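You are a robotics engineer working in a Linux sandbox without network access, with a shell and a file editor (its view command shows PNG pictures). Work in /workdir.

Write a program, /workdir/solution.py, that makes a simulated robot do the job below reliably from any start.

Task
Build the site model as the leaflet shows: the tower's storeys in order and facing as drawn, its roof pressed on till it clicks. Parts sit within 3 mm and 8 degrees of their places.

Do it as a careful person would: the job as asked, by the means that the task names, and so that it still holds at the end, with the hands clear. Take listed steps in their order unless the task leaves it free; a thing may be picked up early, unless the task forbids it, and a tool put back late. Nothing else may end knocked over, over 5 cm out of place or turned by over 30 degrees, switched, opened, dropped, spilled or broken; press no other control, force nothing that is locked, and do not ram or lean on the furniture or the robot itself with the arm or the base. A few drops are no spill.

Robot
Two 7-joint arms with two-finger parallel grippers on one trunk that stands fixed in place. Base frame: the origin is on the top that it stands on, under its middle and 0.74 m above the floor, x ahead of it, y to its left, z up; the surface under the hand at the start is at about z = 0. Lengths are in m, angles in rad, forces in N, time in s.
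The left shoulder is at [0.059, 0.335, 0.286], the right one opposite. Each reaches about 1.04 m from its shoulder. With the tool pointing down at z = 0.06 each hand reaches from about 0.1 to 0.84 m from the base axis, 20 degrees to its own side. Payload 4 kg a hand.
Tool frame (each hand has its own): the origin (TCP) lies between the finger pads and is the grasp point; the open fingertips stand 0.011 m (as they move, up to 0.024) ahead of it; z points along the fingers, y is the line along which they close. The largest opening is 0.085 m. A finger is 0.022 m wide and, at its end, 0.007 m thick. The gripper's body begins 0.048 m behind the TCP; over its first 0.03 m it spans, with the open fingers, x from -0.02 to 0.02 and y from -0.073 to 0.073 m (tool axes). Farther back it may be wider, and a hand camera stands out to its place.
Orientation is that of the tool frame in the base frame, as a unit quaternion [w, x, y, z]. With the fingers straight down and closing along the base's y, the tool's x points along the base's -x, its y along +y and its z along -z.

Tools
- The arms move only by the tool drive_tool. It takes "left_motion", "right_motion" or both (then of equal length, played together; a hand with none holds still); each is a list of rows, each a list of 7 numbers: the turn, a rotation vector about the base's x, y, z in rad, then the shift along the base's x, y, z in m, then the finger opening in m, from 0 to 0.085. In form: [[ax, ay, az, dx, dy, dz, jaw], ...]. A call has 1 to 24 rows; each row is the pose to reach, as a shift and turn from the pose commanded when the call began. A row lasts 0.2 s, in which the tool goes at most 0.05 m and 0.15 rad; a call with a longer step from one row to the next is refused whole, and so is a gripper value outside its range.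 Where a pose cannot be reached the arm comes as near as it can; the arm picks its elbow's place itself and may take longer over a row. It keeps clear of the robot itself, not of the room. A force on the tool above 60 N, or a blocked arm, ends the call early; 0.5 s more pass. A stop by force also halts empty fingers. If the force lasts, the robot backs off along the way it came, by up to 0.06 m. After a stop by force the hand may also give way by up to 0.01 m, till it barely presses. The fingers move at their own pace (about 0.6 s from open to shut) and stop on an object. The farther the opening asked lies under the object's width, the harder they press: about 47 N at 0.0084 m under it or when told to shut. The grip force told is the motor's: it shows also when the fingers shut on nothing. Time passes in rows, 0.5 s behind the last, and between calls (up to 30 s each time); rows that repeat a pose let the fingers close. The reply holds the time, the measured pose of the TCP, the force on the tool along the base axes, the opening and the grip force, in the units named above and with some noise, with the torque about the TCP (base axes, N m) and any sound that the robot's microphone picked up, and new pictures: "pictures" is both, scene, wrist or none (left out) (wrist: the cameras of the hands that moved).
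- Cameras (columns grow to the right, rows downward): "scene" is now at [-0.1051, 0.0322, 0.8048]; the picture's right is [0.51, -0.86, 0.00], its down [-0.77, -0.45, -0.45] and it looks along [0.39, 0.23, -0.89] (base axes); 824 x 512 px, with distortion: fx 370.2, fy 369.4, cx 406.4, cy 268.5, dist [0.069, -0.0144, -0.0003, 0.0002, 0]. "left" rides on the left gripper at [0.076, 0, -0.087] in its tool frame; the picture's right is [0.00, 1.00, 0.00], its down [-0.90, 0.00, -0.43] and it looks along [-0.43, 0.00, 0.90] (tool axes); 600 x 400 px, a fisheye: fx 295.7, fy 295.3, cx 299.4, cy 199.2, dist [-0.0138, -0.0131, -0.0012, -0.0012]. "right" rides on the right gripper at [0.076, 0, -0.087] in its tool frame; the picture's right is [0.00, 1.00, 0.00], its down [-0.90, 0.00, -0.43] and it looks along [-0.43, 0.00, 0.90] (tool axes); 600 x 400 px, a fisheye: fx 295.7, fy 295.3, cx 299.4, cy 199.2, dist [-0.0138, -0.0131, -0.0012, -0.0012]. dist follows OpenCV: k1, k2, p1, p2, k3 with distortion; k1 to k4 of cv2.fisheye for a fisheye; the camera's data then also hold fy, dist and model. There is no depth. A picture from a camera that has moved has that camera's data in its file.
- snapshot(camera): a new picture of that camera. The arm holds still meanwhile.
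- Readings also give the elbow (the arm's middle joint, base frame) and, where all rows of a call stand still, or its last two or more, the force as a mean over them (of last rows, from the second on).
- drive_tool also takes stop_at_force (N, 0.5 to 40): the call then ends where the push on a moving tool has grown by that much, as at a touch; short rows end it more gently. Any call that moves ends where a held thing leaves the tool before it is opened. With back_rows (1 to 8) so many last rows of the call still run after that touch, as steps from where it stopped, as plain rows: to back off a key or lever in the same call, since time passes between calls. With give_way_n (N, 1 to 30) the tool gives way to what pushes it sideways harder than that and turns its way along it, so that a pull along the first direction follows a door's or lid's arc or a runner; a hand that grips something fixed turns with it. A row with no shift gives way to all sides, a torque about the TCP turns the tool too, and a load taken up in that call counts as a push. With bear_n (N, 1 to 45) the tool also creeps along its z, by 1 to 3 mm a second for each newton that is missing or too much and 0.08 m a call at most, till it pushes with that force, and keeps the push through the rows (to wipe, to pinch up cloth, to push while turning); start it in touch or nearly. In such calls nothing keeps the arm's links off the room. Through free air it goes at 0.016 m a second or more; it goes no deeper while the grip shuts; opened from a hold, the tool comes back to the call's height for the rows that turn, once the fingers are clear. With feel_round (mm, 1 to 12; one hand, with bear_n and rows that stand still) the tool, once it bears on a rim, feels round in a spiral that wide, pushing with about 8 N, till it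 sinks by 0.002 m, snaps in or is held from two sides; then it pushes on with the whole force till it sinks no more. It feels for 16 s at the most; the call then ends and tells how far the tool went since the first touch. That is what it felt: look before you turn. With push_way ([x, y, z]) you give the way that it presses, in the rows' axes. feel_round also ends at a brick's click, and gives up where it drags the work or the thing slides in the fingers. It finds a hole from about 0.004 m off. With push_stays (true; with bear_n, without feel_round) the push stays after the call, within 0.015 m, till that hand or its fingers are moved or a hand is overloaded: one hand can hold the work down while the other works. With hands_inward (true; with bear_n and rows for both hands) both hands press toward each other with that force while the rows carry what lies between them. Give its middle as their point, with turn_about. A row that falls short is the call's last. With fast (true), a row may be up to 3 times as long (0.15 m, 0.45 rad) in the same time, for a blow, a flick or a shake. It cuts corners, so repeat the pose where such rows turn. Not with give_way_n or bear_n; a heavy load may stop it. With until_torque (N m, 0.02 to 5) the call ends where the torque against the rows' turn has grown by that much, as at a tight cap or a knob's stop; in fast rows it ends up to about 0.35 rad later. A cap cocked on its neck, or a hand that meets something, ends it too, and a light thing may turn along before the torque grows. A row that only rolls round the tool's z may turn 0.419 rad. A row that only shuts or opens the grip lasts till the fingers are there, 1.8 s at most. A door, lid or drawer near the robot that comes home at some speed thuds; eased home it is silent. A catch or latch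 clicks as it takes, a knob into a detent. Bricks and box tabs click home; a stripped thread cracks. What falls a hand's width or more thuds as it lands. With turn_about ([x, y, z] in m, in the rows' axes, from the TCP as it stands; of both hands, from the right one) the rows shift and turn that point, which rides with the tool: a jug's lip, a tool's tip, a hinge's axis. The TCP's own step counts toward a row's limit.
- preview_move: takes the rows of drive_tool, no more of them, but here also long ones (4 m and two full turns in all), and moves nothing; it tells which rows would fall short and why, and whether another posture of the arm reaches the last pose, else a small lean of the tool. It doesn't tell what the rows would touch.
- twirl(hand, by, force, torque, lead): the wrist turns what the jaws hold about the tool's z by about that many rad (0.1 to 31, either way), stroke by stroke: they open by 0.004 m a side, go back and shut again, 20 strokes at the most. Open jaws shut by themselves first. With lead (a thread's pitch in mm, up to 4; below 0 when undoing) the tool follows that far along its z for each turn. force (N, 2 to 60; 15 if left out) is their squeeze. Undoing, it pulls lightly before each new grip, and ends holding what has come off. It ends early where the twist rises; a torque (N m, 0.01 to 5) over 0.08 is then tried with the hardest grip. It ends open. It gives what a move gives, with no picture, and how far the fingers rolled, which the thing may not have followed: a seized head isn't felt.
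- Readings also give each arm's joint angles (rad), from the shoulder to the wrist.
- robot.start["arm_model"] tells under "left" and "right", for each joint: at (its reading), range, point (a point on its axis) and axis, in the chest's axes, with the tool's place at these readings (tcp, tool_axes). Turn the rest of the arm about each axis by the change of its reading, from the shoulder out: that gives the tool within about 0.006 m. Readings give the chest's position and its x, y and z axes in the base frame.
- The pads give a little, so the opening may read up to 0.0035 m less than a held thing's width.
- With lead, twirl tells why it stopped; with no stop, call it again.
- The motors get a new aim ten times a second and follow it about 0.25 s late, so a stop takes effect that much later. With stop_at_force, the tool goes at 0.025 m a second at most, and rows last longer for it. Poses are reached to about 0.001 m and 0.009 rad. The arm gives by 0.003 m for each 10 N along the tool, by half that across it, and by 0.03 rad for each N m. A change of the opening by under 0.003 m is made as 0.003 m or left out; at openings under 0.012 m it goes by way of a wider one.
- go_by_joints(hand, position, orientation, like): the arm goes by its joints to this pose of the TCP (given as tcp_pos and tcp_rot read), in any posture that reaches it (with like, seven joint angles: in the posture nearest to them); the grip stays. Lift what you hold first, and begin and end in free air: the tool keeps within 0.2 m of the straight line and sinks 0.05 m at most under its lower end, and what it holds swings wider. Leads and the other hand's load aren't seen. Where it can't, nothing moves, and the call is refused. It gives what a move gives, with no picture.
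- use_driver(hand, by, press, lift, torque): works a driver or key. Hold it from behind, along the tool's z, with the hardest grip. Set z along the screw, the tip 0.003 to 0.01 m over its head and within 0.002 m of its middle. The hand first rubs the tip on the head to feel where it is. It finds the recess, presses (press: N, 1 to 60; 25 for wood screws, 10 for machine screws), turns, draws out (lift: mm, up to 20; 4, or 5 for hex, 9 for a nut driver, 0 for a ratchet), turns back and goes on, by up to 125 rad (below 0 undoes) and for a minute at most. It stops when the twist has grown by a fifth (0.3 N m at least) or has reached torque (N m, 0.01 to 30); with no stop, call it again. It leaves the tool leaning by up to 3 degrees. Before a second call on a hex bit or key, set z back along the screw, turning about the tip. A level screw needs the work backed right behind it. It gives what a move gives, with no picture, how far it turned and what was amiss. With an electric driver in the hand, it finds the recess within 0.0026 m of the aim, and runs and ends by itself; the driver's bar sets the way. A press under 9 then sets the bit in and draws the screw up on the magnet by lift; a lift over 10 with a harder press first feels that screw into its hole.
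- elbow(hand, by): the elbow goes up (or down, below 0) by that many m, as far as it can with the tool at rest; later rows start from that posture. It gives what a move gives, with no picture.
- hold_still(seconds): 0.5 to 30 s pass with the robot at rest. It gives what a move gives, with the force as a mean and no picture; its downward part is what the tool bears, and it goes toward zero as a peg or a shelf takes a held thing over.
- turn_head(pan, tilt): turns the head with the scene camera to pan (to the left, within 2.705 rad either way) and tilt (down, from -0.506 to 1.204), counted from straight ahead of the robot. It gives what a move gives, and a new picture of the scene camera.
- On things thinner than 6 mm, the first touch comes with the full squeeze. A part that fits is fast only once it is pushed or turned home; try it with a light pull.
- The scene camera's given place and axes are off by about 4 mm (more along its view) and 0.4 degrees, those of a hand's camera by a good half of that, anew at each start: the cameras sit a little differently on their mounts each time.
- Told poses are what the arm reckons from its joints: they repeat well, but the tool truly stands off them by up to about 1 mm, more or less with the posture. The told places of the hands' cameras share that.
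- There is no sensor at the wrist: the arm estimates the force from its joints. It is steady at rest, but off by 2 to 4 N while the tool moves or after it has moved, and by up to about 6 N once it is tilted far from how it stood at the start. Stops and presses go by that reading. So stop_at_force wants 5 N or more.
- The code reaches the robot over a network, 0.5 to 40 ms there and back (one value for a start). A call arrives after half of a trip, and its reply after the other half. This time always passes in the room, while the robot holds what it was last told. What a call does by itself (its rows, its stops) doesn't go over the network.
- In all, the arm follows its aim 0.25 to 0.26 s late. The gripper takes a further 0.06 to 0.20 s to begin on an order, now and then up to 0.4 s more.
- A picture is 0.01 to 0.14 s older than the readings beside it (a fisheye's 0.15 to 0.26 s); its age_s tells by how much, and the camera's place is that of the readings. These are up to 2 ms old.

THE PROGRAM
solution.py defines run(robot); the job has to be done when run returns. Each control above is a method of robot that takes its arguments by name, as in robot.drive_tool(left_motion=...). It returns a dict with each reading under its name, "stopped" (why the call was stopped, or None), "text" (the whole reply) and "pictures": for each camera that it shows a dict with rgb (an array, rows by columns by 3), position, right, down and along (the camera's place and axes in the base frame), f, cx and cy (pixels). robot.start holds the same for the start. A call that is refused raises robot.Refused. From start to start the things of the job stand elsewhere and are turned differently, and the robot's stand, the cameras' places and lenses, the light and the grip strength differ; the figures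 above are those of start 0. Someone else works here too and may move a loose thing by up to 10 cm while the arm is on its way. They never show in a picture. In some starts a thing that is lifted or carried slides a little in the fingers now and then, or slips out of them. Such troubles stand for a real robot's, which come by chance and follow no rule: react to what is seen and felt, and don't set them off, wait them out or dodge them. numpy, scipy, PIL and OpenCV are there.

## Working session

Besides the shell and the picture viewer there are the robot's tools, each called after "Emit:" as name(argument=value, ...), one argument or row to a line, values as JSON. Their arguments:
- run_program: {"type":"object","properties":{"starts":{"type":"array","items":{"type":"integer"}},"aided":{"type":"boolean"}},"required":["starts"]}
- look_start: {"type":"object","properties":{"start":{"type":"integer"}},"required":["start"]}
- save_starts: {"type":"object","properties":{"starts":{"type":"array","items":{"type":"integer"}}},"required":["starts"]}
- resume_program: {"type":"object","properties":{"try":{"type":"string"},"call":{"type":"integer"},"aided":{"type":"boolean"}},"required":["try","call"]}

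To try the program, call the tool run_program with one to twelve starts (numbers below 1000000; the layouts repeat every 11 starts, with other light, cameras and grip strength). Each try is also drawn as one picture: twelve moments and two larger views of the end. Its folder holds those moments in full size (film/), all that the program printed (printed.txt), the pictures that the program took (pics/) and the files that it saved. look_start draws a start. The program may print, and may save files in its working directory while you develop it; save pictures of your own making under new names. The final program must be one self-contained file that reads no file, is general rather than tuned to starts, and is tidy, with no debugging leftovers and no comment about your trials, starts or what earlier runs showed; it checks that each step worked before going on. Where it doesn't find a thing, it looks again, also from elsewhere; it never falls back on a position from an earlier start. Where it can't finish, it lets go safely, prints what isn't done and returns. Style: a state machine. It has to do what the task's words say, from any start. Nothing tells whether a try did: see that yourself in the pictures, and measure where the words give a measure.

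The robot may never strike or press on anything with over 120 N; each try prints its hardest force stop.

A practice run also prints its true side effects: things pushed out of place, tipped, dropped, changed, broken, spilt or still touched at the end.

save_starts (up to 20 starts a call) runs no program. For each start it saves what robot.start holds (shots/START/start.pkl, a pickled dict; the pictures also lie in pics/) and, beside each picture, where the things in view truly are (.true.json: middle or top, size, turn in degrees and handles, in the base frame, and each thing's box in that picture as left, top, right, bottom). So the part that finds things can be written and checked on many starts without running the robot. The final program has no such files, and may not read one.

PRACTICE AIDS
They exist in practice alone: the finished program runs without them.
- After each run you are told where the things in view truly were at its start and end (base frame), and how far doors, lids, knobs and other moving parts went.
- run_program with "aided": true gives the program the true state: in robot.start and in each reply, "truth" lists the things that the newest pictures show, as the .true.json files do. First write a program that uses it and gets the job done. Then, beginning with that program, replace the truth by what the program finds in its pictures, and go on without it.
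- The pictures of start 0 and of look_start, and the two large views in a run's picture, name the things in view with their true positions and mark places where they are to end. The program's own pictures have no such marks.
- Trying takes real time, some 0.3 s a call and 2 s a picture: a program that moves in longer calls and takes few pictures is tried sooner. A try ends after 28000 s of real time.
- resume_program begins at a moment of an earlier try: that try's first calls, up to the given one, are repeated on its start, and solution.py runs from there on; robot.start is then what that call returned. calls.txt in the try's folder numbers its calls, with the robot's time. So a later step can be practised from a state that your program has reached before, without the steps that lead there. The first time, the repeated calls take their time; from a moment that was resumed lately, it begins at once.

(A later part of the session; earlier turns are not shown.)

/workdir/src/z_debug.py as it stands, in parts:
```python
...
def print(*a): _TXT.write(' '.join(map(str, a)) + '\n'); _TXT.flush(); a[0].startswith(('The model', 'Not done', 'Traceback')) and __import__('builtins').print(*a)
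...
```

Emit:
run_program(
  starts=[62001,62002,62003,62004,62005,62006,62007,62008,62009,62010,62011],
  aided=false,
)

```text
start 62001: the program ran to its end; ended at 504 s after 307 calls; force stops 0; side effects: none; picture: runs/061_start62001/film.png
truly, at the start (base frame, m): orange storey block middle [0.457, 0.38, 0.018], turned 124.0 degrees; white storey block middle [0.125, 0.468, 0.011], turned -71.0 degrees; teal storey block middle [0.264, 0.583, 0.019], turned -154.0 degrees; white storey block middle [0.342, 0.473, 0.019], turned -136.0 degrees; blue storey block middle [0.434, 0.538, 0.019], turned 44.0 degrees; market hall middle [0.417, 0.181, 0.027], turned -100.0 degrees; planetarium dome middle [0.254, -0.046, 0.026], turned -96.0 degrees; foot bridge middle [0.431, 0.085, 0.017], turned 126.0 degrees; model tree middle [0.233, 0.035, 0.032], turned 153.0 degrees; model tree middle [0.125, 0.259, 0.024], turned 124.0 degrees; model tree middle [0.166, 0.201, 0.024], turned -96.0 degrees; tower roof middle [0.38, 0.637, 0.024], turned 115.0 degrees; control board leaflet middle [0.622, 0.525, 0.133], turned -90.0 degrees; site model leaflet middle [0.585, 0.081, 0.133], turned -90.0 degrees; drop off tray middle [0.508, 0.92, 0.03], turned -90.0 degrees; site plate middle [0.286, 0.3, 0.077], turned -90.0 degrees
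truly, at the end (base frame, m): orange storey block middle [0.308, 0.357, 0.04], turned 90.0 degrees; white storey block middle [0.308, 0.346, 0.106], turned -90.0 degrees; teal storey block middle [0.308, 0.368, 0.084], turned 90.0 degrees; white storey block middle [0.308, 0.346, 0.062], turned -90.0 degrees; blue storey block middle [0.308, 0.368, 0.128], turned 90.0 degrees; market hall middle [0.332, 0.234, 0.048], turned -90.0 degrees; planetarium dome middle [0.243, 0.215, 0.05], turned -30.0 degrees; foot bridge middle [0.241, 0.296, 0.048], turned 90.0 degrees; model tree middle [0.23, 0.401, 0.053], turned 22.0 degrees; model tree middle [0.281, 0.26, 0.053], turned 169.0 degrees; model tree middle [0.23, 0.358, 0.053], turned -52.0 degrees; tower roof middle [0.308, 0.357, 0.157], turned -91.0 degrees
grip: the part is not between the fingers
The model is built.

start 62002: the program ran to its end; ended at 559 s after 337 calls; force stops 0; side effects: none; picture: runs/061_start62002/film.png
truly, at the start (base frame, m): orange storey block middle [0.411, 0.321, 0.019], turned 178.0 degrees; white storey block middle [0.095, 0.485, 0.011], turned 22.0 degrees; teal storey block middle [0.11, 0.414, 0.011], turned 4.0 degrees; white storey block middle [0.41, 0.469, 0.019], turned -163.0 degrees; blue storey block middle [0.317, 0.642, 0.017], turned 68.0 degrees; market hall middle [0.434, 0.25, 0.027], turned 172.0 degrees; planetarium dome middle [0.457, -0.009, 0.027], turned -17.0 degrees; foot bridge middle [0.43, 0.153, 0.017], turned 56.0 degrees; model tree middle [0.163, 0.359, 0.024], turned 122.0 degrees; model tree middle [0.142, 0.254, 0.024], turned -74.0 degrees; model tree middle [0.188, 0.065, 0.024], turned 13.0 degrees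; tower roof middle [0.42, 0.562, 0.025], turned -152.0 degrees; control board leaflet middle [0.622, 0.525, 0.133], turned -90.0 degrees; site model leaflet middle [0.622, 0.075, 0.133], turned -90.0 degrees; site plate middle [0.286, 0.3, 0.077], turned -90.0 degrees; model kit board middle [0.323, 0.3, 0.009], turned -90.0 degrees
truly, at the end (base frame, m): orange storey block middle [0.308, 0.357, 0.04], turned -90.0 degrees; white storey block middle [0.308, 0.346, 0.106], turned -90.0 degrees; teal storey block middle [0.308, 0.368, 0.084], turned 90.0 degrees; white storey block middle [0.308, 0.346, 0.062], turned -90.0 degrees; blue storey block middle [0.308, 0.368, 0.128], turned 90.0 degrees; market hall middle [0.332, 0.234, 0.048], turned 90.0 degrees; planetarium dome middle [0.243, 0.215, 0.05], turned 120.0 degrees; foot bridge middle [0.241, 0.296, 0.048], turned 90.0 degrees; model tree middle [0.23, 0.359, 0.053], turned 77.0 degrees; model tree middle [0.281, 0.26, 0.053], turned -38.0 degrees; model tree middle [0.23, 0.4, 0.053], turned -102.0 degrees; tower roof middle [0.308, 0.357, 0.157], turned 90.0 degrees
carry_over: the part slipped out of the fingers
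The model is built.

start 62003: the program ran to its end; ended at 516 s after 323 calls; force stops 0; side effects: none; picture: runs/061_start62003/film.png
truly, at the start (base frame, m): orange storey block middle [0.441, 0.32, 0.019], turned 178.0 degrees; white storey block middle [0.19, 0.561, 0.018], turned -122.0 degrees; teal storey block middle [0.216, 0.454, 0.019], turned 2.0 degrees; white storey block middle [0.299, 0.481, 0.019], turned -90.0 degrees; blue storey block middle [0.436, 0.569, 0.019], turned 111.0 degrees; market hall middle [0.455, 0.15, 0.025], turned -116.0 degrees; planetarium dome middle [0.426, 0.054, 0.029], turned -146.0 degrees; foot bridge middle [0.423, 0.239, 0.017], turned -111.0 degrees; model tree middle [0.124, 0.269, 0.024], turned -84.0 degrees; model tree middle [0.122, 0.155, 0.024], turned -6.0 degrees; model tree middle [0.038, 0.204, 0.024], turned -57.0 degrees; tower roof middle [0.363, 0.625, 0.025], turned 25.0 degrees; site model leaflet middle [0.617, 0.083, 0.133], turned -89.0 degrees; control board leaflet middle [0.622, 0.525, 0.133], turned -90.0 degrees; site plate middle [0.286, 0.3, 0.077], turned -90.0 degrees; model kit board middle [0.323, 0.3, 0.009], turned -90.0 degrees
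truly, at the end (base frame, m): orange storey block middle [0.308, 0.357, 0.04], turned -90.0 degrees; white storey block middle [0.309, 0.346, 0.106], turned -90.0 degrees; teal storey block middle [0.308, 0.369, 0.084], turned 90.0 degrees; white storey block middle [0.308, 0.347, 0.062], turned -90.0 degrees; blue storey block middle [0.308, 0.368, 0.128], turned 90.0 degrees; market hall middle [0.332, 0.234, 0.048], turned -90.0 degrees; planetarium dome middle [0.243, 0.216, 0.05], turned 90.0 degrees; foot bridge middle [0.241, 0.296, 0.048], turned -90.0 degrees; model tree middle [0.23, 0.358, 0.053], turned -127.0 degrees; model tree middle [0.231, 0.4, 0.053], turned 113.0 degrees; model tree middle [0.281, 0.26, 0.053], turned -21.0 degrees; tower roof middle [0.308, 0.357, 0.157], turned -90.0 degrees
carry_over: the part slipped out of the fingers
grip: the part slipped out of the fingers
The model is built.

start 62004: the program ran to its end; ended at 582 s after 339 calls; force stops 0; side effects: none; picture: runs/061_start62004/film.png
truly, at the start (base frame, m): orange storey block middle [0.43, -0.103, 0.019], turned -92.0 degrees; white storey block middle [0.044, -0.187, 0.011], turned 14.0 degrees; teal storey block middle [0.238, -0.057, 0.019], turned -88.0 degrees; white storey block middle [0.466, -0.175, 0.016], turned -13.0 degrees; blue storey block middle [0.323, -0.049, 0.019], turned 71.0 degrees; market hall middle [0.478, -0.372, 0.019], turned 88.0 degrees; planetarium dome middle [0.354, -0.622, 0.029], turned -109.0 degrees; foot bridge middle [0.414, -0.46, 0.017], turned -156.0 degrees; model tree middle [0.14, -0.312, 0.024], turned -12.0 degrees; model tree middle [0.201, -0.493, 0.032], turned 177.0 degrees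; model tree middle [0.277, -0.575, 0.032], turned 73.0 degrees; tower roof middle [0.406, 0.01, 0.025], turned 107.0 degrees; site model leaflet middle [0.618, -0.557, 0.133], turned -89.0 degrees; control board leaflet middle [0.622, -0.075, 0.133], turned -90.0 degrees; model kit board middle [0.323, -0.3, 0.009], turned -90.0 degrees; site plate middle [0.286, -0.3, 0.077], turned -90.0 degrees
truly, at the end (base frame, m): orange storey block middle [0.308, -0.244, 0.04], turned -90.0 degrees; white storey block middle [0.308, -0.254, 0.106], turned -90.0 degrees; white storey block middle [0.308, -0.255, 0.062], turned -90.0 degrees; blue storey block middle [0.308, -0.232, 0.128], turned 90.0 degrees; market hall middle [0.332, -0.367, 0.048], turned -90.0 degrees; planetarium dome middle [0.243, -0.385, 0.05], turned -180.0 degrees; foot bridge middle [0.242, -0.304, 0.048], turned -90.0 degrees; model tree middle [0.281, -0.341, 0.053], turned 114.0 degrees; model tree middle [0.23, -0.242, 0.053], turned -118.0 degrees; model tree middle [0.23, -0.2, 0.053], turned 62.0 degrees; tower roof middle [0.308, -0.243, 0.157], turned 90.0 degrees
grip: the part is not between the fingers
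grip: the part is not between the fingers
The model is built.

start 62005: the program ran to its end; ended at 468 s after 281 calls; force stops 0; side effects: none; picture: runs/061_start62005/film.png
truly, at the start (base frame, m): orange storey block middle [0.388, -0.082, 0.019], turned -73.0 degrees; white storey block middle [0.118, -0.213, 0.011], turned -83.0 degrees; teal storey block middle [0.227, -0.119, 0.019], turned -90.0 degrees; white storey block middle [0.466, -0.207, 0.016], turned -69.0 degrees; blue storey block middle [0.302, -0.039, 0.019], turned 173.0 degrees; market hall middle [0.359, -0.512, 0.027], turned 155.0 degrees; planetarium dome middle [0.285, -0.601, 0.029], turned -47.0 degrees; foot bridge middle [0.447, -0.405, 0.017], turned 98.0 degrees; model tree middle [0.117, -0.394, 0.024], turned -21.0 degrees; model tree middle [0.15, -0.323, 0.024], turned 111.0 degrees; model tree middle [0.269, -0.52, 0.032], turned 107.0 degrees; tower roof middle [0.401, 0.006, 0.025], turned 100.0 degrees; control board leaflet middle [0.622, -0.075, 0.133], turned -90.0 degrees; site model leaflet middle [0.615, -0.547, 0.133], turned -89.0 degrees; model kit board middle [0.323, -0.3, 0.009], turned -90.0 degrees; site plate middle [0.286, -0.3, 0.077], turned -90.0 degrees
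truly, at the end (base frame, m): orange storey block middle [0.308, -0.244, 0.04], turned 90.0 degrees; white storey block middle [0.308, -0.254, 0.106], turned -90.0 degrees; teal storey block middle [0.308, -0.233, 0.084], turned 90.0 degrees; white storey block middle [0.308, -0.255, 0.062], turned -90.0 degrees; blue storey block middle [0.308, -0.233, 0.128], turned 90.0 degrees; market hall middle [0.332, -0.366, 0.048], turned -90.0 degrees; planetarium dome middle [0.243, -0.385, 0.05], turned -90.0 degrees; foot bridge middle [0.241, -0.305, 0.048], turned 90.0 degrees; model tree middle [0.23, -0.2, 0.053], turned 117.0 degrees; model tree middle [0.281, -0.341, 0.053], turned -124.0 degrees; model tree middle [0.23, -0.242, 0.053], turned -174.0 degrees; tower roof middle [0.308, -0.243, 0.157], turned 90.0 degrees
The model is built.

start 62006: the program ran to its end; ended at 561 s after 348 calls; force stops 0; side effects: none; picture: runs/061_start62006/film.png
truly, at the start (base frame, m): orange storey block middle [0.371, -0.177, 0.019], turned -149.0 degrees; white storey block middle [0.089, -0.189, 0.011], turned 123.0 degrees; teal storey block middle [0.036, -0.115, 0.011], turned -179.0 degrees; white storey block middle [0.384, -0.28, 0.019], turned -65.0 degrees; blue storey block middle [0.222, -0.036, 0.019], turned 27.0 degrees; market hall middle [0.262, -0.548, 0.027], turned 124.0 degrees; planetarium dome middle [0.235, -0.693, 0.026], turned 17.0 degrees; foot bridge middle [0.406, -0.544, 0.015], turned -9.0 degrees; model tree middle [0.107, -0.262, 0.024], turned 100.0 degrees; model tree middle [0.196, -0.552, 0.032], turned -135.0 degrees; model tree middle [0.212, -0.624, 0.032], turned 170.0 degrees; tower roof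 middle [0.317, -0.028, 0.025], turned -123.0 degrees; control board leaflet middle [0.572, -0.125, 0.133], turned -90.0 degrees; site model leaflet middle [0.556, -0.581, 0.133], turned -90.0 degrees; model kit board middle [0.273, -0.35, 0.009], turned -90.0 degrees; site plate middle [0.236, -0.35, 0.077], turned -90.0 degrees
truly, at the end (base frame, m): orange storey block middle [0.258, -0.293, 0.04], turned 90.0 degrees; white storey block middle [0.258, -0.304, 0.106], turned -90.0 degrees; teal storey block middle [0.258, -0.282, 0.084], turned 90.0 degrees; white storey block middle [0.258, -0.305, 0.062], turned -90.0 degrees; blue storey block middle [0.258, -0.283, 0.128], turned 90.0 degrees; market hall middle [0.282, -0.416, 0.048], turned 90.0 degrees; planetarium dome middle [0.193, -0.434, 0.05], turned -61.0 degrees; foot bridge middle [0.191, -0.355, 0.048], turned 90.0 degrees; model tree middle [0.231, -0.391, 0.053], turned 84.0 degrees; model tree middle [0.18, -0.293, 0.053], turned -84.0 degrees; model tree middle [0.181, -0.25, 0.053], turned -170.0 degrees; tower roof middle [0.258, -0.293, 0.157], turned -90.0 degrees; drop off tray middle [0.458, 0.27, 0.03], turned -90.0 degrees
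carry_over: the part slipped out of the fingers
carry_over: the part slipped out of the fingers
carry_over: the part slipped out of the fingers
The model is built.

start 62007: the program ran to its end; ended at 479 s after 284 calls; force stops 0; side effects: none; picture: runs/061_start62007/film.png
truly, at the start (base frame, m): orange storey block middle [0.454, 0.495, 0.018], turned -25.0 degrees; white storey block middle [0.038, 0.484, 0.011], turned 36.0 degrees; teal storey block middle [0.14, 0.466, 0.011], turned -33.0 degrees; white storey block middle [0.292, 0.484, 0.019], turned 8.0 degrees; blue storey block middle [0.358, 0.645, 0.017], turned -61.0 degrees; market hall middle [0.419, 0.177, 0.027], turned 14.0 degrees; planetarium dome middle [0.181, -0.014, 0.026], turned -174.0 degrees; foot bridge middle [0.414, 0.329, 0.017], turned -85.0 degrees; model tree middle [0.218, 0.095, 0.032], turned -82.0 degrees; model tree middle [0.111, 0.169, 0.024], turned 159.0 degrees; model tree middle [0.158, 0.088, 0.024], turned 121.0 degrees; tower roof middle [0.229, 0.621, 0.025], turned 172.0 degrees; site model leaflet middle [0.602, 0.044, 0.133], turned -88.0 degrees; control board leaflet middle [0.622, 0.525, 0.133], turned -90.0 degrees; site plate middle [0.286, 0.3, 0.077], turned -90.0 degrees; model kit board middle [0.323, 0.3, 0.009], turned -90.0 degrees
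truly, at the end (base frame, m): orange storey block middle [0.308, 0.357, 0.04], turned 90.0 degrees; white storey block middle [0.308, 0.346, 0.106], turned -90.0 degrees; teal storey block middle [0.308, 0.368, 0.084], turned 90.0 degrees; white storey block middle [0.308, 0.346, 0.062], turned -90.0 degrees; blue storey block middle [0.308, 0.368, 0.128], turned 90.0 degrees; market hall middle [0.332, 0.234, 0.048], turned -90.0 degrees; planetarium dome middle [0.243, 0.215, 0.05], turned 150.0 degrees; foot bridge middle [0.241, 0.296, 0.048], turned -90.0 degrees; model tree middle [0.23, 0.4, 0.053], turned 129.0 degrees; model tree middle [0.28, 0.261, 0.053], turned 174.0 degrees; model tree middle [0.23, 0.359, 0.053], turned -10.0 degrees; tower roof middle [0.308, 0.357, 0.157], turned 90.0 degrees
The model is built.

start 62008: the program ran to its end; ended at 459 s after 280 calls; force stops 0; side effects: none; picture: runs/061_start62008/film.png
truly, at the start (base frame, m): orange storey block middle [0.446, 0.342, 0.019], turned 109.0 degrees; white storey block middle [0.191, 0.508, 0.018], turned -79.0 degrees; teal storey block middle [0.07, 0.437, 0.011], turned -29.0 degrees; white storey block middle [0.369, 0.511, 0.019], turned 45.0 degrees; blue storey block middle [0.273, 0.623, 0.019], turned 136.0 degrees; market hall middle [0.471, 0.235, 0.023], turned -12.0 degrees; planetarium dome middle [0.42, -0.044, 0.026], turned -154.0 degrees; foot bridge middle [0.457, 0.11, 0.015], turned -37.0 degrees; model tree middle [0.236, 0.034, 0.032], turned -139.0 degrees; model tree middle [0.115, 0.259, 0.024], turned 105.0 degrees; model tree middle [0.153, 0.178, 0.024], turned 4.0 degrees; tower roof middle [0.436, 0.639, 0.023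], turned 133.0 degrees; site model leaflet middle [0.622, 0.075, 0.133], turned -90.0 degrees; model kit board middle [0.323, 0.3, 0.009], turned -90.0 degrees; site plate middle [0.286, 0.3, 0.077], turned -90.0 degrees; control board leaflet middle [0.622, 0.525, 0.133], turned -90.0 degrees
truly, at the end (base frame, m): orange storey block middle [0.308, 0.357, 0.04], turned 90.0 degrees; white storey block middle [0.308, 0.346, 0.062], turned -90.0 degrees; teal storey block middle [0.308, 0.368, 0.084], turned 91.0 degrees; white storey block middle [0.308, 0.346, 0.106], turned -90.0 degrees; blue storey block middle [0.308, 0.368, 0.128], turned 90.0 degrees; market hall middle [0.332, 0.234, 0.048], turned 90.0 degrees; planetarium dome middle [0.243, 0.216, 0.05], turned 90.0 degrees; foot bridge middle [0.241, 0.296, 0.048], turned 90.0 degrees; model tree middle [0.23, 0.401, 0.053], turned 106.0 degrees; model tree middle [0.23, 0.357, 0.053], turned 65.0 degrees; model tree middle [0.281, 0.261, 0.053], turned 23.0 degrees; tower roof middle [0.308, 0.357, 0.157], turned 90.0 degrees
The model is built.

start 62009: the program ran to its end; ended at 531 s after 314 calls; force stops 0; side effects: none; picture: runs/061_start62009/film.png
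truly, at the start (base frame, m): orange storey block middle [0.329, -0.168, 0.019], turned -90.0 degrees; white storey block middle [0.23, -0.145, 0.019], turned -47.0 degrees; teal storey block middle [0.01, -0.168, 0.011], turned 127.0 degrees; white storey block middle [0.406, -0.159, 0.017], turned 71.0 degrees; blue storey block middle [0.374, -0.035, 0.019], turned -90.0 degrees; market hall middle [0.376, -0.316, 0.027], turned 3.0 degrees; planetarium dome middle [0.356, -0.636, 0.029], turned -162.0 degrees; foot bridge middle [0.387, -0.392, 0.017], turned 28.0 degrees; model tree middle [0.062, -0.494, 0.024], turned 102.0 degrees; model tree middle [0.17, -0.589, 0.032], turned 141.0 degrees; model tree middle [-0.02, -0.429, 0.024], turned 134.0 degrees; tower roof middle [0.183, -0.002, 0.021], turned -94.0 degrees; site model leaflet middle [0.559, -0.599, 0.133], turned -86.0 degrees; control board leaflet middle [0.572, -0.125, 0.133], turned -90.0 degrees; model kit board middle [0.273, -0.35, 0.009], turned -90.0 degrees; site plate middle [0.236, -0.35, 0.077], turned -90.0 degrees
truly, at the end (base frame, m): orange storey block middle [0.258, -0.293, 0.04], turned -90.0 degrees; white storey block middle [0.258, -0.304, 0.106], turned -90.0 degrees; teal storey block middle [0.258, -0.282, 0.084], turned 90.0 degrees; white storey block middle [0.258, -0.305, 0.062], turned -90.0 degrees; blue storey block middle [0.258, -0.282, 0.128], turned 90.0 degrees; market hall middle [0.282, -0.416, 0.048], turned -90.0 degrees; planetarium dome middle [0.192, -0.435, 0.05], turned 120.0 degrees; foot bridge middle [0.191, -0.354, 0.048], turned 90.0 degrees; model tree middle [0.179, -0.251, 0.053], turned -155.0 degrees; model tree middle [0.18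, -0.293, 0.053], turned -11.0 degrees; model tree middle [0.23, -0.39, 0.053], turned -120.0 degrees; tower roof middle [0.258, -0.293, 0.157], turned 90.0 degrees; drop off tray middle [0.458, 0.27, 0.03], turned -90.0 degrees
The model is built.

start 62010: the program ran to its end; ended at 546 s after 322 calls; force stops 0; side effects: none; picture: runs/061_start62010/film.png
truly, at the start (base frame, m): orange storey block middle [0.466, -0.235, 0.016], turned 94.0 degrees; white storey block middle [0.247, -0.12, 0.019], turned 61.0 degrees; teal storey block middle [0.073, -0.155, 0.011], turned 89.0 degrees; white storey block middle [0.477, -0.317, 0.011], turned 78.0 degrees; blue storey block middle [0.202, 0.038, 0.017], turned 79.0 degrees; market hall middle [0.459, -0.421, 0.025], turned -139.0 degrees; planetarium dome middle [0.182, -0.639, 0.025], turned -158.0 degrees; foot bridge middle [0.349, -0.497, 0.017], turned -74.0 degrees; model tree middle [0.074, -0.407, 0.024], turned 118.0 degrees; model tree middle [0.118, -0.218, 0.024], turned 131.0 degrees; model tree middle [0.248, -0.474, 0.032], turned 157.0 degrees; tower roof middle [0.421, -0.018, 0.025], turned -120.0 degrees; control board leaflet middle [0.622, -0.075, 0.133], turned -90.0 degrees; site model leaflet middle [0.624, -0.519, 0.133], turned -90.0 degrees; site plate middle [0.286, -0.3, 0.077], turned -90.0 degrees; model kit board middle [0.323, -0.3, 0.009], turned -90.0 degrees
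truly, at the end (base frame, m): orange storey block middle [0.308, -0.244, 0.04], turned 90.0 degrees; white storey block middle [0.308, -0.254, 0.062], turned -90.0 degrees; teal storey block middle [0.308, -0.233, 0.084], turned 90.0 degrees; white storey block middle [0.308, -0.255, 0.106], turned -90.0 degrees; blue storey block middle [0.308, -0.233, 0.128], turned 91.0 degrees; market hall middle [0.332, -0.367, 0.048], turned 90.0 degrees; planetarium dome middle [0.243, -0.384, 0.05], turned 150.0 degrees; foot bridge middle [0.241, -0.304, 0.048], turned 90.0 degrees; model tree middle [0.231, -0.201, 0.053], turned -119.0 degrees; model tree middle [0.282, -0.341, 0.053], turned 165.0 degrees; model tree middle [0.23, -0.242, 0.053], turned -159.0 degrees; tower roof middle [0.308, -0.243, 0.157], turned 90.0 degrees
carry_over: the part slipped out of the fingers
The model is built.

start 62011: the program ran to its end; ended at 504 s after 312 calls; force stops 0; side effects: none; picture: runs/061_start62011/film.png
truly, at the start (base frame, m): orange storey block middle [0.422, -0.05, 0.019], turned -33.0 degrees; white storey block middle [0.04, -0.117, 0.011], turned -36.0 degrees; teal storey block middle [0.251, -0.006, 0.019], turned 107.0 degrees; white storey block middle [0.44, -0.128, 0.019], turned 2.0 degrees; blue storey block middle [0.463, 0.041, 0.017], turned 126.0 degrees; market hall middle [0.46, -0.269, 0.025], turned 139.0 degrees; planetarium dome middle [0.369, -0.495, 0.029], turned -19.0 degrees; foot bridge middle [0.452, -0.406, 0.016], turned 1.0 degrees; model tree middle [0.118, -0.444, 0.024], turned -146.0 degrees; model tree middle [0.153, -0.24, 0.024], turned -130.0 degrees; model tree middle [0.251, -0.471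, 0.032], turned 13.0 degrees; tower roof middle [0.412, 0.14, 0.022], turned 178.0 degrees; site model leaflet middle [0.622, -0.425, 0.133], turned -90.0 degrees; control board leaflet middle [0.622, 0.025, 0.133], turned -90.0 degrees; site plate middle [0.286, -0.2, 0.077], turned -90.0 degrees; model kit board middle [0.323, -0.2, 0.009], turned -90.0 degrees
truly, at the end (base frame, m): orange storey block middle [0.308, -0.143, 0.04], turned -90.0 degrees; white storey block middle [0.308, -0.154, 0.106], turned -90.0 degrees; teal storey block middle [0.308, -0.133, 0.084], turned 90.0 degrees; white storey block middle [0.308, -0.154, 0.062], turned -90.0 degrees; blue storey block middle [0.308, -0.132, 0.128], turned 90.0 degrees; market hall middle [0.332, -0.266, 0.048], turned -90.0 degrees; planetarium dome middle [0.243, -0.285, 0.05], turned -30.0 degrees; foot bridge middle [0.241, -0.204, 0.048], turned -90.0 degrees; model tree middle [0.23, -0.1, 0.053], turned 3.0 degrees; model tree middle [0.23, -0.143, 0.053], turned -100.0 degrees; model tree middle [0.282, -0.24, 0.053], turned 59.0 degrees; tower roof middle [0.308, -0.143, 0.157], turned -90.0 degrees
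the orange part is not where it was
The model is built.
```

```bash
cd /workdir; md5sum solution.py backup/final_v2.py runs/061_start62004/solution.py; ls runs/061_start62004 runs/061_start62004/film; for d in runs/061_*; do echo "$d: $(tr '\n' '|' < $d/printed.txt)"; done
```

```text
26043a0c65d023f599a6f5b0691fc19e  solution.py
26043a0c65d023f599a6f5b0691fc19e  backup/final_v2.py
26043a0c65d023f599a6f5b0691fc19e  runs/061_start62004/solution.py
runs/061_start62004:
calls.txt
film
film.png
pics
printed.txt
solution.py

runs/061_start62004/film:
00_0s.png
01_27s.png
02_58s.png
03_83s.png
04_116s.png
05_150s.png
06_200s.png
07_256s.png
08_320s.png
09_400s.png
10_496s.png
11_582s.png
runs/061_start62001: grip: the part is not between the fingers|The model is built.|
runs/061_start62002: carry_over: the part slipped out of the fingers|The model is built.|
runs/061_start62003: carry_over: the part slipped out of the fingers|grip: the part slipped out of the fingers|The model is built.|
runs/061_start62004: grip: the part is not between the fingers|grip: the part is not between the fingers|The model is built.|
runs/061_start62005: The model is built.|
runs/061_start62006: carry_over: the part slipped out of the fingers|carry_over: the part slipped out of the fingers|carry_over: the part slipped out of the fingers|The model is built.|
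runs/061_start62007: The model is built.|
runs/061_start62008: The model is built.|
runs/061_start62009: The model is built.|
runs/061_start62010: carry_over: the part slipped out of the fingers|The model is built.|
runs/061_start62011: the orange part is not where it was|The model is built.|
```

View /workdir/runs/061_start62004/film.png

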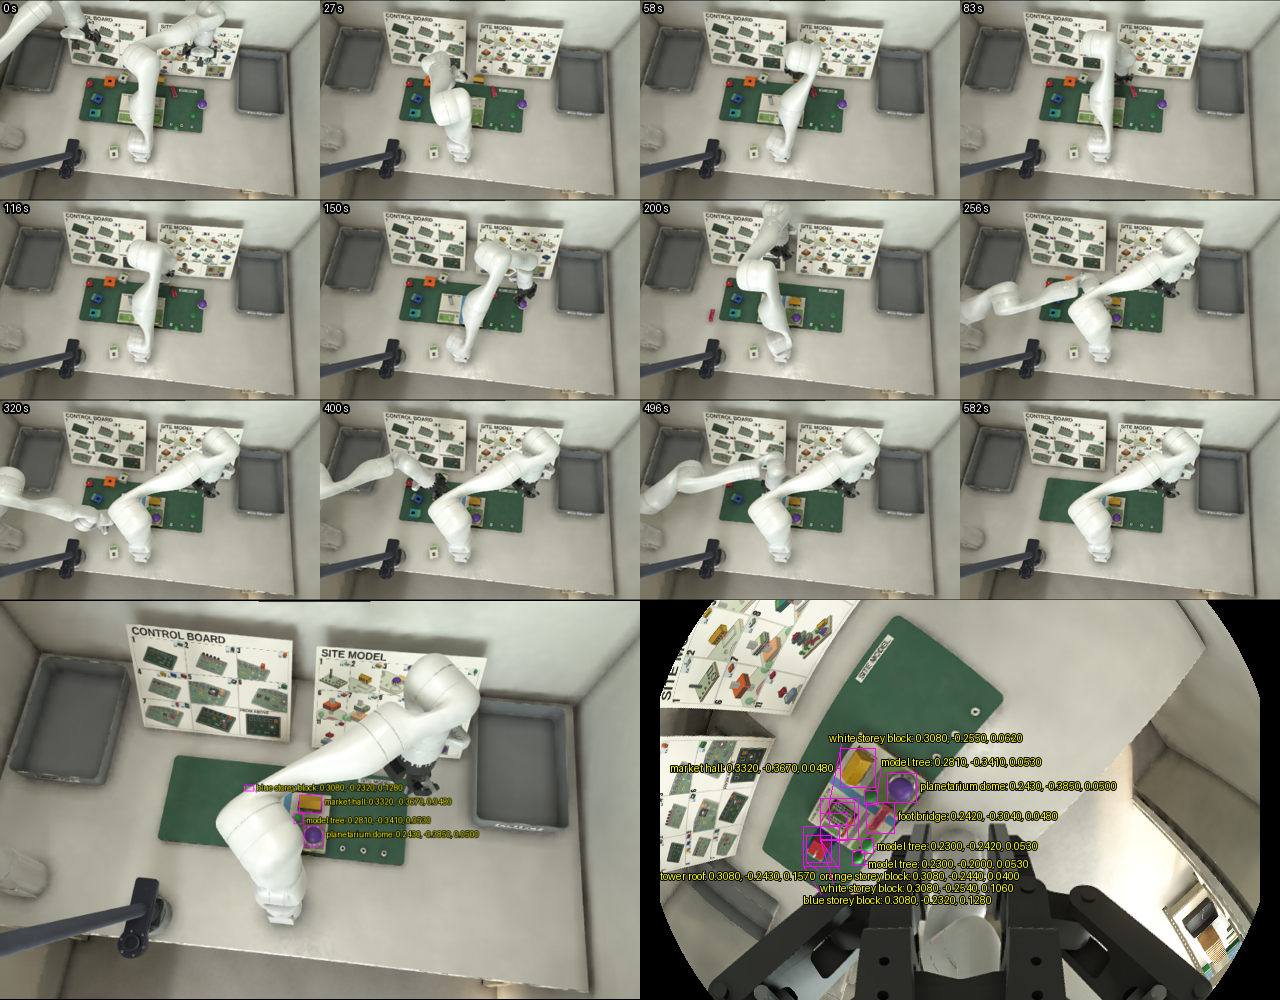

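```bash
cd /workdir; cat > /tmp/m.py <<'EOF'
import numpy as np
# true end poses as told by the tries (mm, deg): orange, white(low), teal, white(high), blue, hall, dome, bridge, trees a b c, roof
R={
62001:((286,300),[(308,357,40,90),(308,346,62,-90),(308,368,84,90),(308,346,106,-90),(308,368,128,90),(332,234,48,-90),(243,215,50),(241,296,48,90),(281,260,53),(230,358,53),(230,401,53),(308,357,157,-91)]),
62002:((286,300),[(308,357,40,-90),(308,346,62,-90),(308,368,84,90),(308,346,106,-90),(308,368,128,90),(332,234,48,90),(243,215,50),(241,296,48,90),(281,260,53),(230,359,53),(230,400,53),(308,357,157,90)]),
62003:((286,300),[(308,357,40,-90),(308,347,62,-90),(308,369,84,90),(309,346,106,-90),(308,368,128,90),(332,234,48,-90),(243,216,50),(241,296,48,-90),(281,260,53),(230,358,53),(231,400,53),(308,357,157,-90)]),
62004:((286,-300),[(308,-244,40,-90),(308,-255,62,-90),None,(308,-254,106,-90),(308,-232,128,90),(332,-367,48,-90),(243,-385,50),(242,-304,48,-90),(281,-341,53),(230,-242,53),(230,-200,53),(308,-243,157,90)]),
62005:((286,-300),[(308,-244,40,90),(308,-255,62,-90),(308,-233,84,90),(308,-254,106,-90),(308,-233,128,90),(332,-366,48,-90),(243,-385,50),(241,-305,48,90),(281,-341,53),(230,-242,53),(230,-200,53),(308,-243,157,90)]),
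62006:((236,-350),[(258,-293,40,90),(258,-305,62,-90),(258,-282,84,90),(258,-304,106,-90),(258,-283,128,90),(282,-416,48,90),(193,-434,50),(191,-355,48,90),(231,-391,53),(180,-293,53),(181,-250,53),(258,-293,157,-90)]),
62007:((286,300),[(308,357,40,90),(308,346,62,-90),(308,368,84,90),(308,346,106,-90),(308,368,128,90),(332,234,48,-90),(243,215,50),(241,296,48,-90),(280,261,53),(230,359,53),(230,400,53),(308,357,157,90)]),
62008:((286,300),[(308,357,40,90),(308,346,62,-90),(308,368,84,91),(308,346,106,-90),(308,368,128,90),(332,234,48,90),(243,216,50),(241,296,48,90),(281,261,53),(230,357,53),(230,401,53),(308,357,157,90)]),
62009:((236,-350),[(258,-293,40,-90),(258,-305,62,-90),(258,-282,84,90),(258,-304,106,-90),(258,-282,128,90),(282,-416,48,-90),(192,-435,50),(191,-354,48,90),(230,-390,53),(180,-293,53),(179,-251,53),(258,-293,157,90)]),
62010:((286,-300),[(308,-244,40,90),(308,-254,62,-90),(308,-233,84,90),(308,-255,106,-90),(308,-233,128,91),(332,-367,48,90),(243,-384,50),(241,-304,48,90),(282,-341,53),(230,-242,53),(231,-201,53),(308,-243,157,90)]),
62011:((286,-200),[(308,-143,40,-90),(308,-154,62,-90),(308,-133,84,90),(308,-154,106,-90),(308,-132,128,90),(332,-266,48,-90),(243,-285,50),(241,-204,48,-90),(282,-240,53),(230,-143,53),(230,-100,53),(308,-143,157,-90)])}
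G=[(22,57.25,40,90,180),(22,46.25,62,-90,360),(22,68.25,84,90,360),(22,46.25,106,-90,360),(22,68.25,128,90,360),(45.9,-66.5,48,90,180),(-43.4,-85.4,50),(-45.5,-4,48,90,180),(-5.15,-40.3,53),(-56.6,58.35,53),(-56.6,100.6,53),(22,57.25,157,90,180)]
for s,(p,L) in R.items():
    d=[np.linalg.norm(np.subtract(a[:3],(g[0]+p[0],g[1]+p[1],g[2]))) for a,g in zip(L,G) if a]
    t=[abs((a[3]-g[3]+g[4]/2)%g[4]-g[4]/2) for a,g in zip(L,G) if a and len(a)>3]
    print(s,len(d),'parts, worst %.1f mm, %d deg'%(max(d),max(t)))
EOF
python3 /tmp/m.py; ls runs/061_start62004/pics/*.png | tail -22 | xargs -n1 basename | tr '\n' ' '
python3 - <<'EOF'
import cv2,glob,numpy as np
f=sorted(glob.glob('/workdir/runs/061_start62004/pics/*.png'))[-20:]
ims=[]
for p in f:
    im=cv2.resize(cv2.imread(p),(360,240)); cv2.putText(im,p.split('/')[-1],(3,14),0,0.5,(0,255,255),1); ims.append(im)
cv2.imwrite('/workdir/v/a.png',np.vstack([np.hstack(ims[i:i+4]) for i in range(0,20,4)]))
EOF
```

```text
62001 12 parts, worst 0.7 mm, 1 deg
62002 12 parts, worst 0.9 mm, 0 deg
62003 12 parts, worst 1.7 mm, 0 deg
62004 11 parts, worst 1.5 mm, 0 deg
62005 12 parts, worst 1.2 mm, 0 deg
62006 12 parts, worst 1.7 mm, 0 deg
62007 12 parts, worst 1.6 mm, 0 deg
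62008 12 parts, worst 1.5 mm, 1 deg
62009 12 parts, worst 1.6 mm, 0 deg
62010 12 parts, worst 2.3 mm, 1 deg
62011 12 parts, worst 1.5 mm, 0 deg
297_left.png 299_left.png 306_left.png 310_left.png 313_left.png 318_left.png 320_left.png 327_left.png 329_left.png 332_left.png 336_left.png 338_left.png 346_left.png 348_left.png 351_left.png 356_left.png 358_left.png 364_left.png 366_left.png 373_left.png 375_left.png 379_left.png 
```

View /workdir/v/a.png

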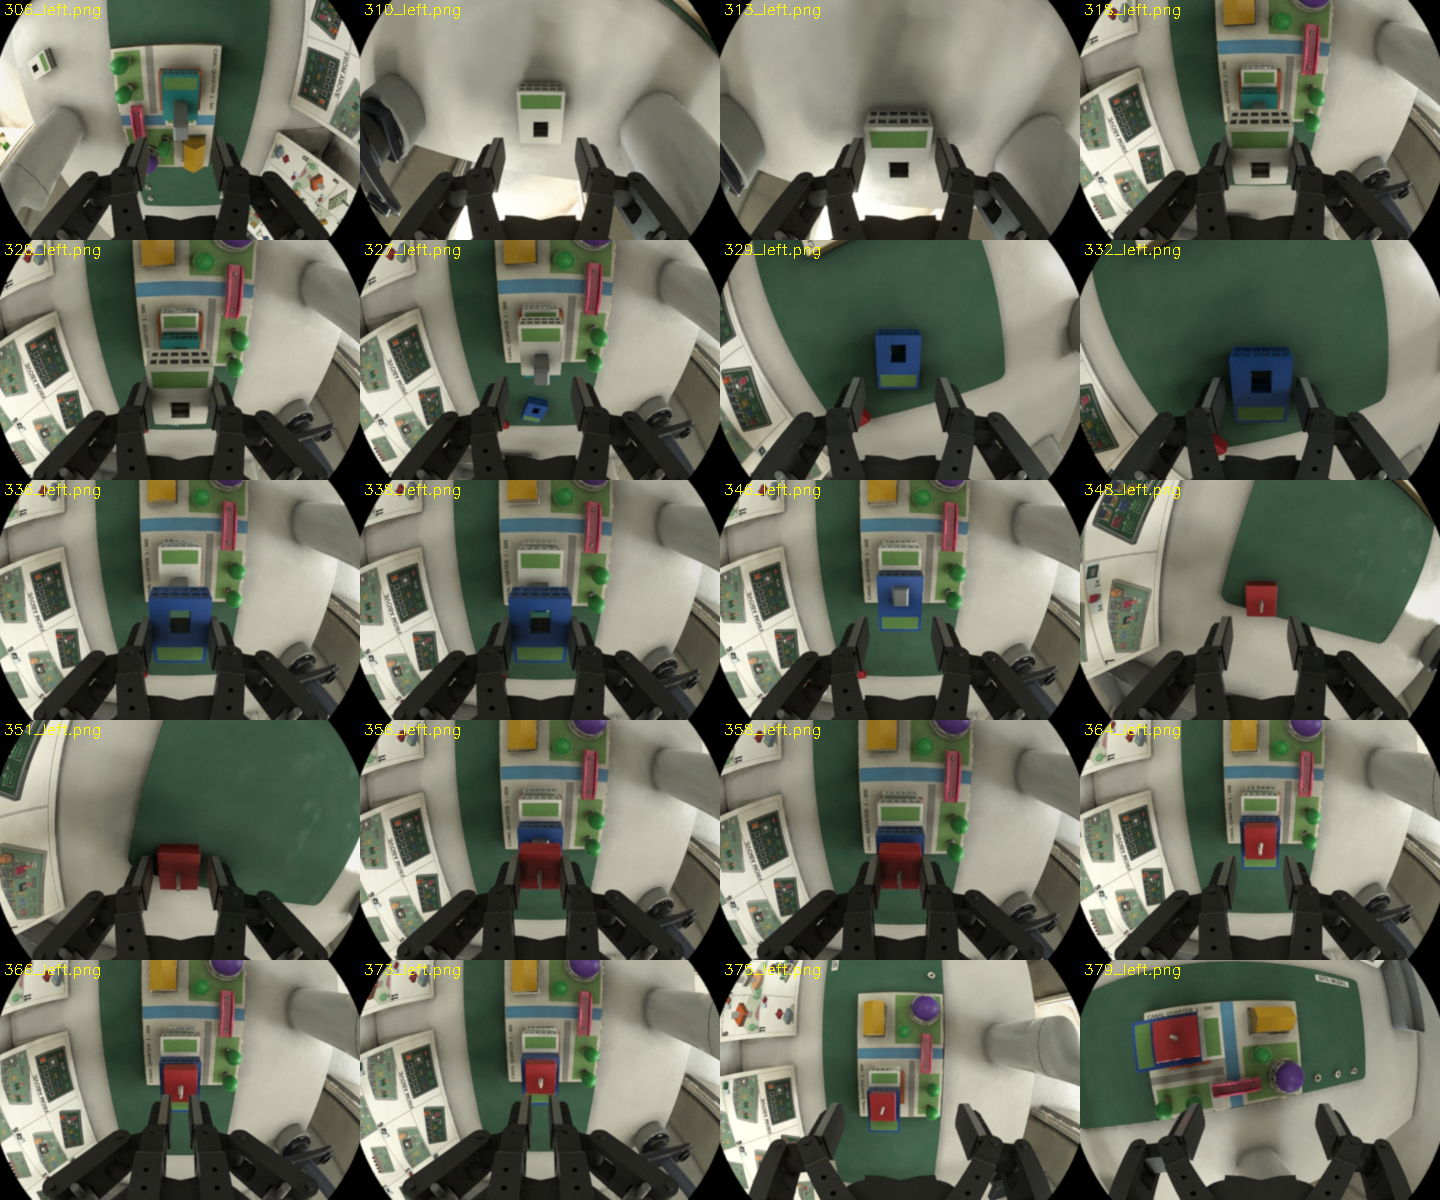

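```bash
cd /workdir; python3 - <<'EOF'
import cv2,glob,numpy as np
f=[p for p in sorted(glob.glob('/workdir/runs/061_start62004/pics/*.png')) if 'scene' not in p][9:21]
ims=[]
for p in f:
    im=cv2.resize(cv2.imread(p),(360,240)); cv2.putText(im,p.split('/')[-1],(3,14),0,0.5,(0,255,255),1); ims.append(im)
cv2.imwrite('/workdir/v/a.png',np.vstack([np.hstack(ims[i:i+4]) for i in range(0,12,4)]))
f=[p for p in sorted(glob.glob('/workdir/runs/061_start62001/pics/*.png')) if 'scene' not in p][9:]
ims=[]
for p in f:
    im=cv2.resize(cv2.imread(p),(156,104)); cv2.putText(im,p.split('/')[-1][:3],(3,12),0,0.4,(0,255,255),1); ims.append(im)
ims+= [np.zeros_like(ims[0])]*(-len(ims)%10)
cv2.imwrite('/workdir/v/b.png',np.vstack([np.hstack(ims[i:i+10]) for i in range(0,len(ims),10)]))
EOF
```

```text
(no output)
```

View /workdir/v/a.png

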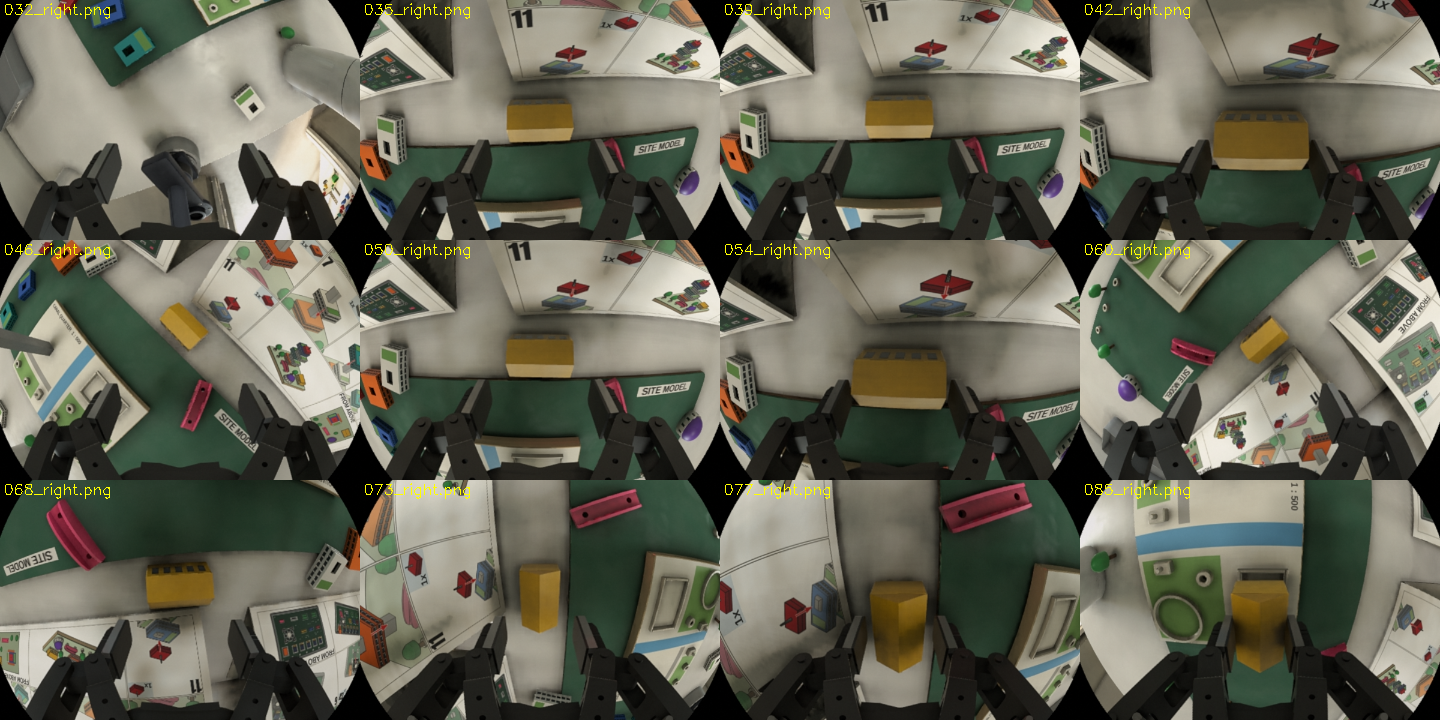

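View /workdir/v/b.png

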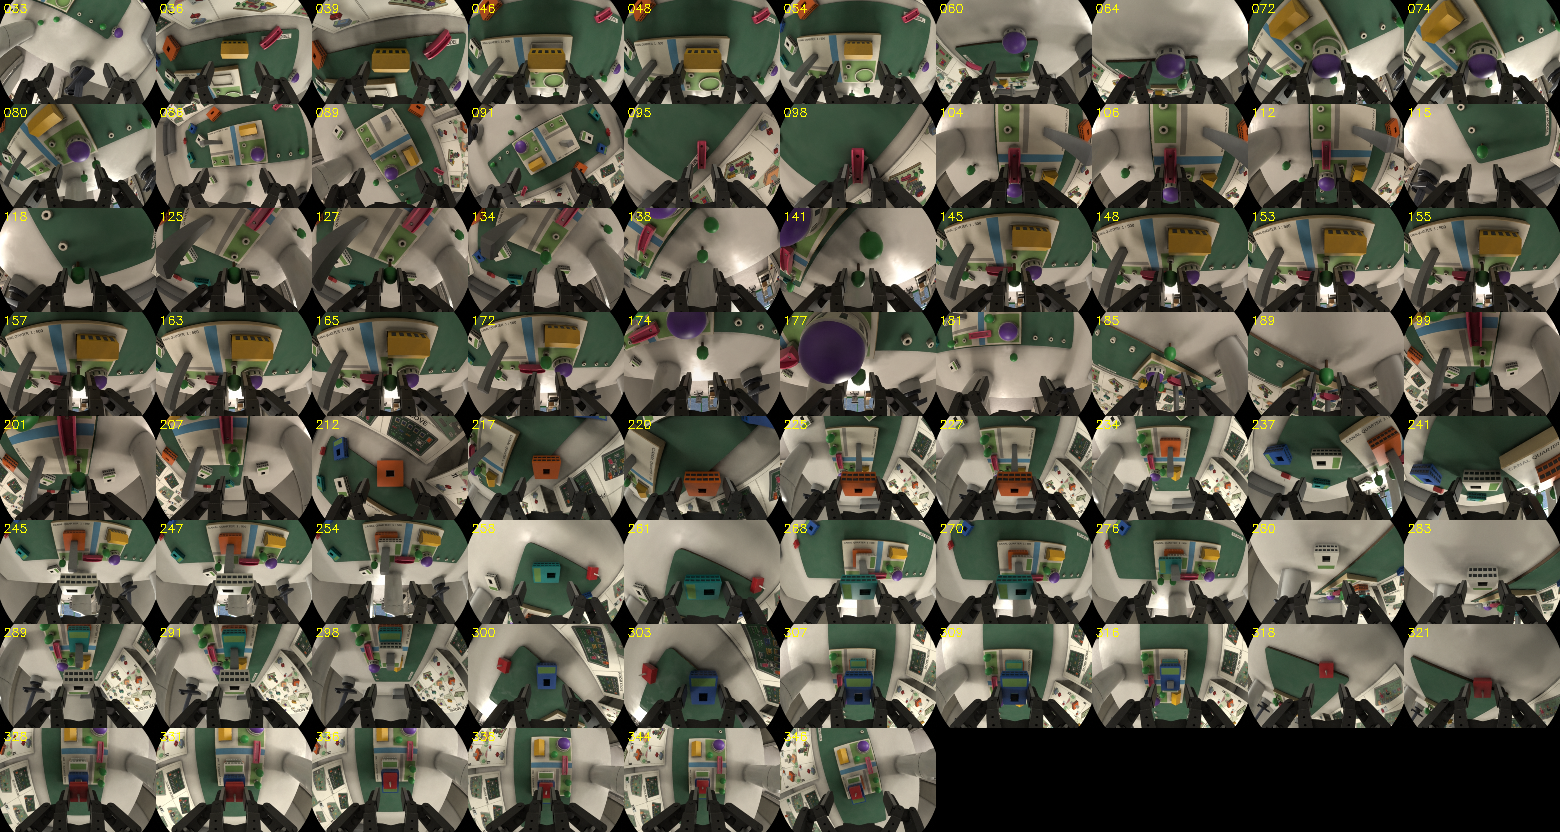

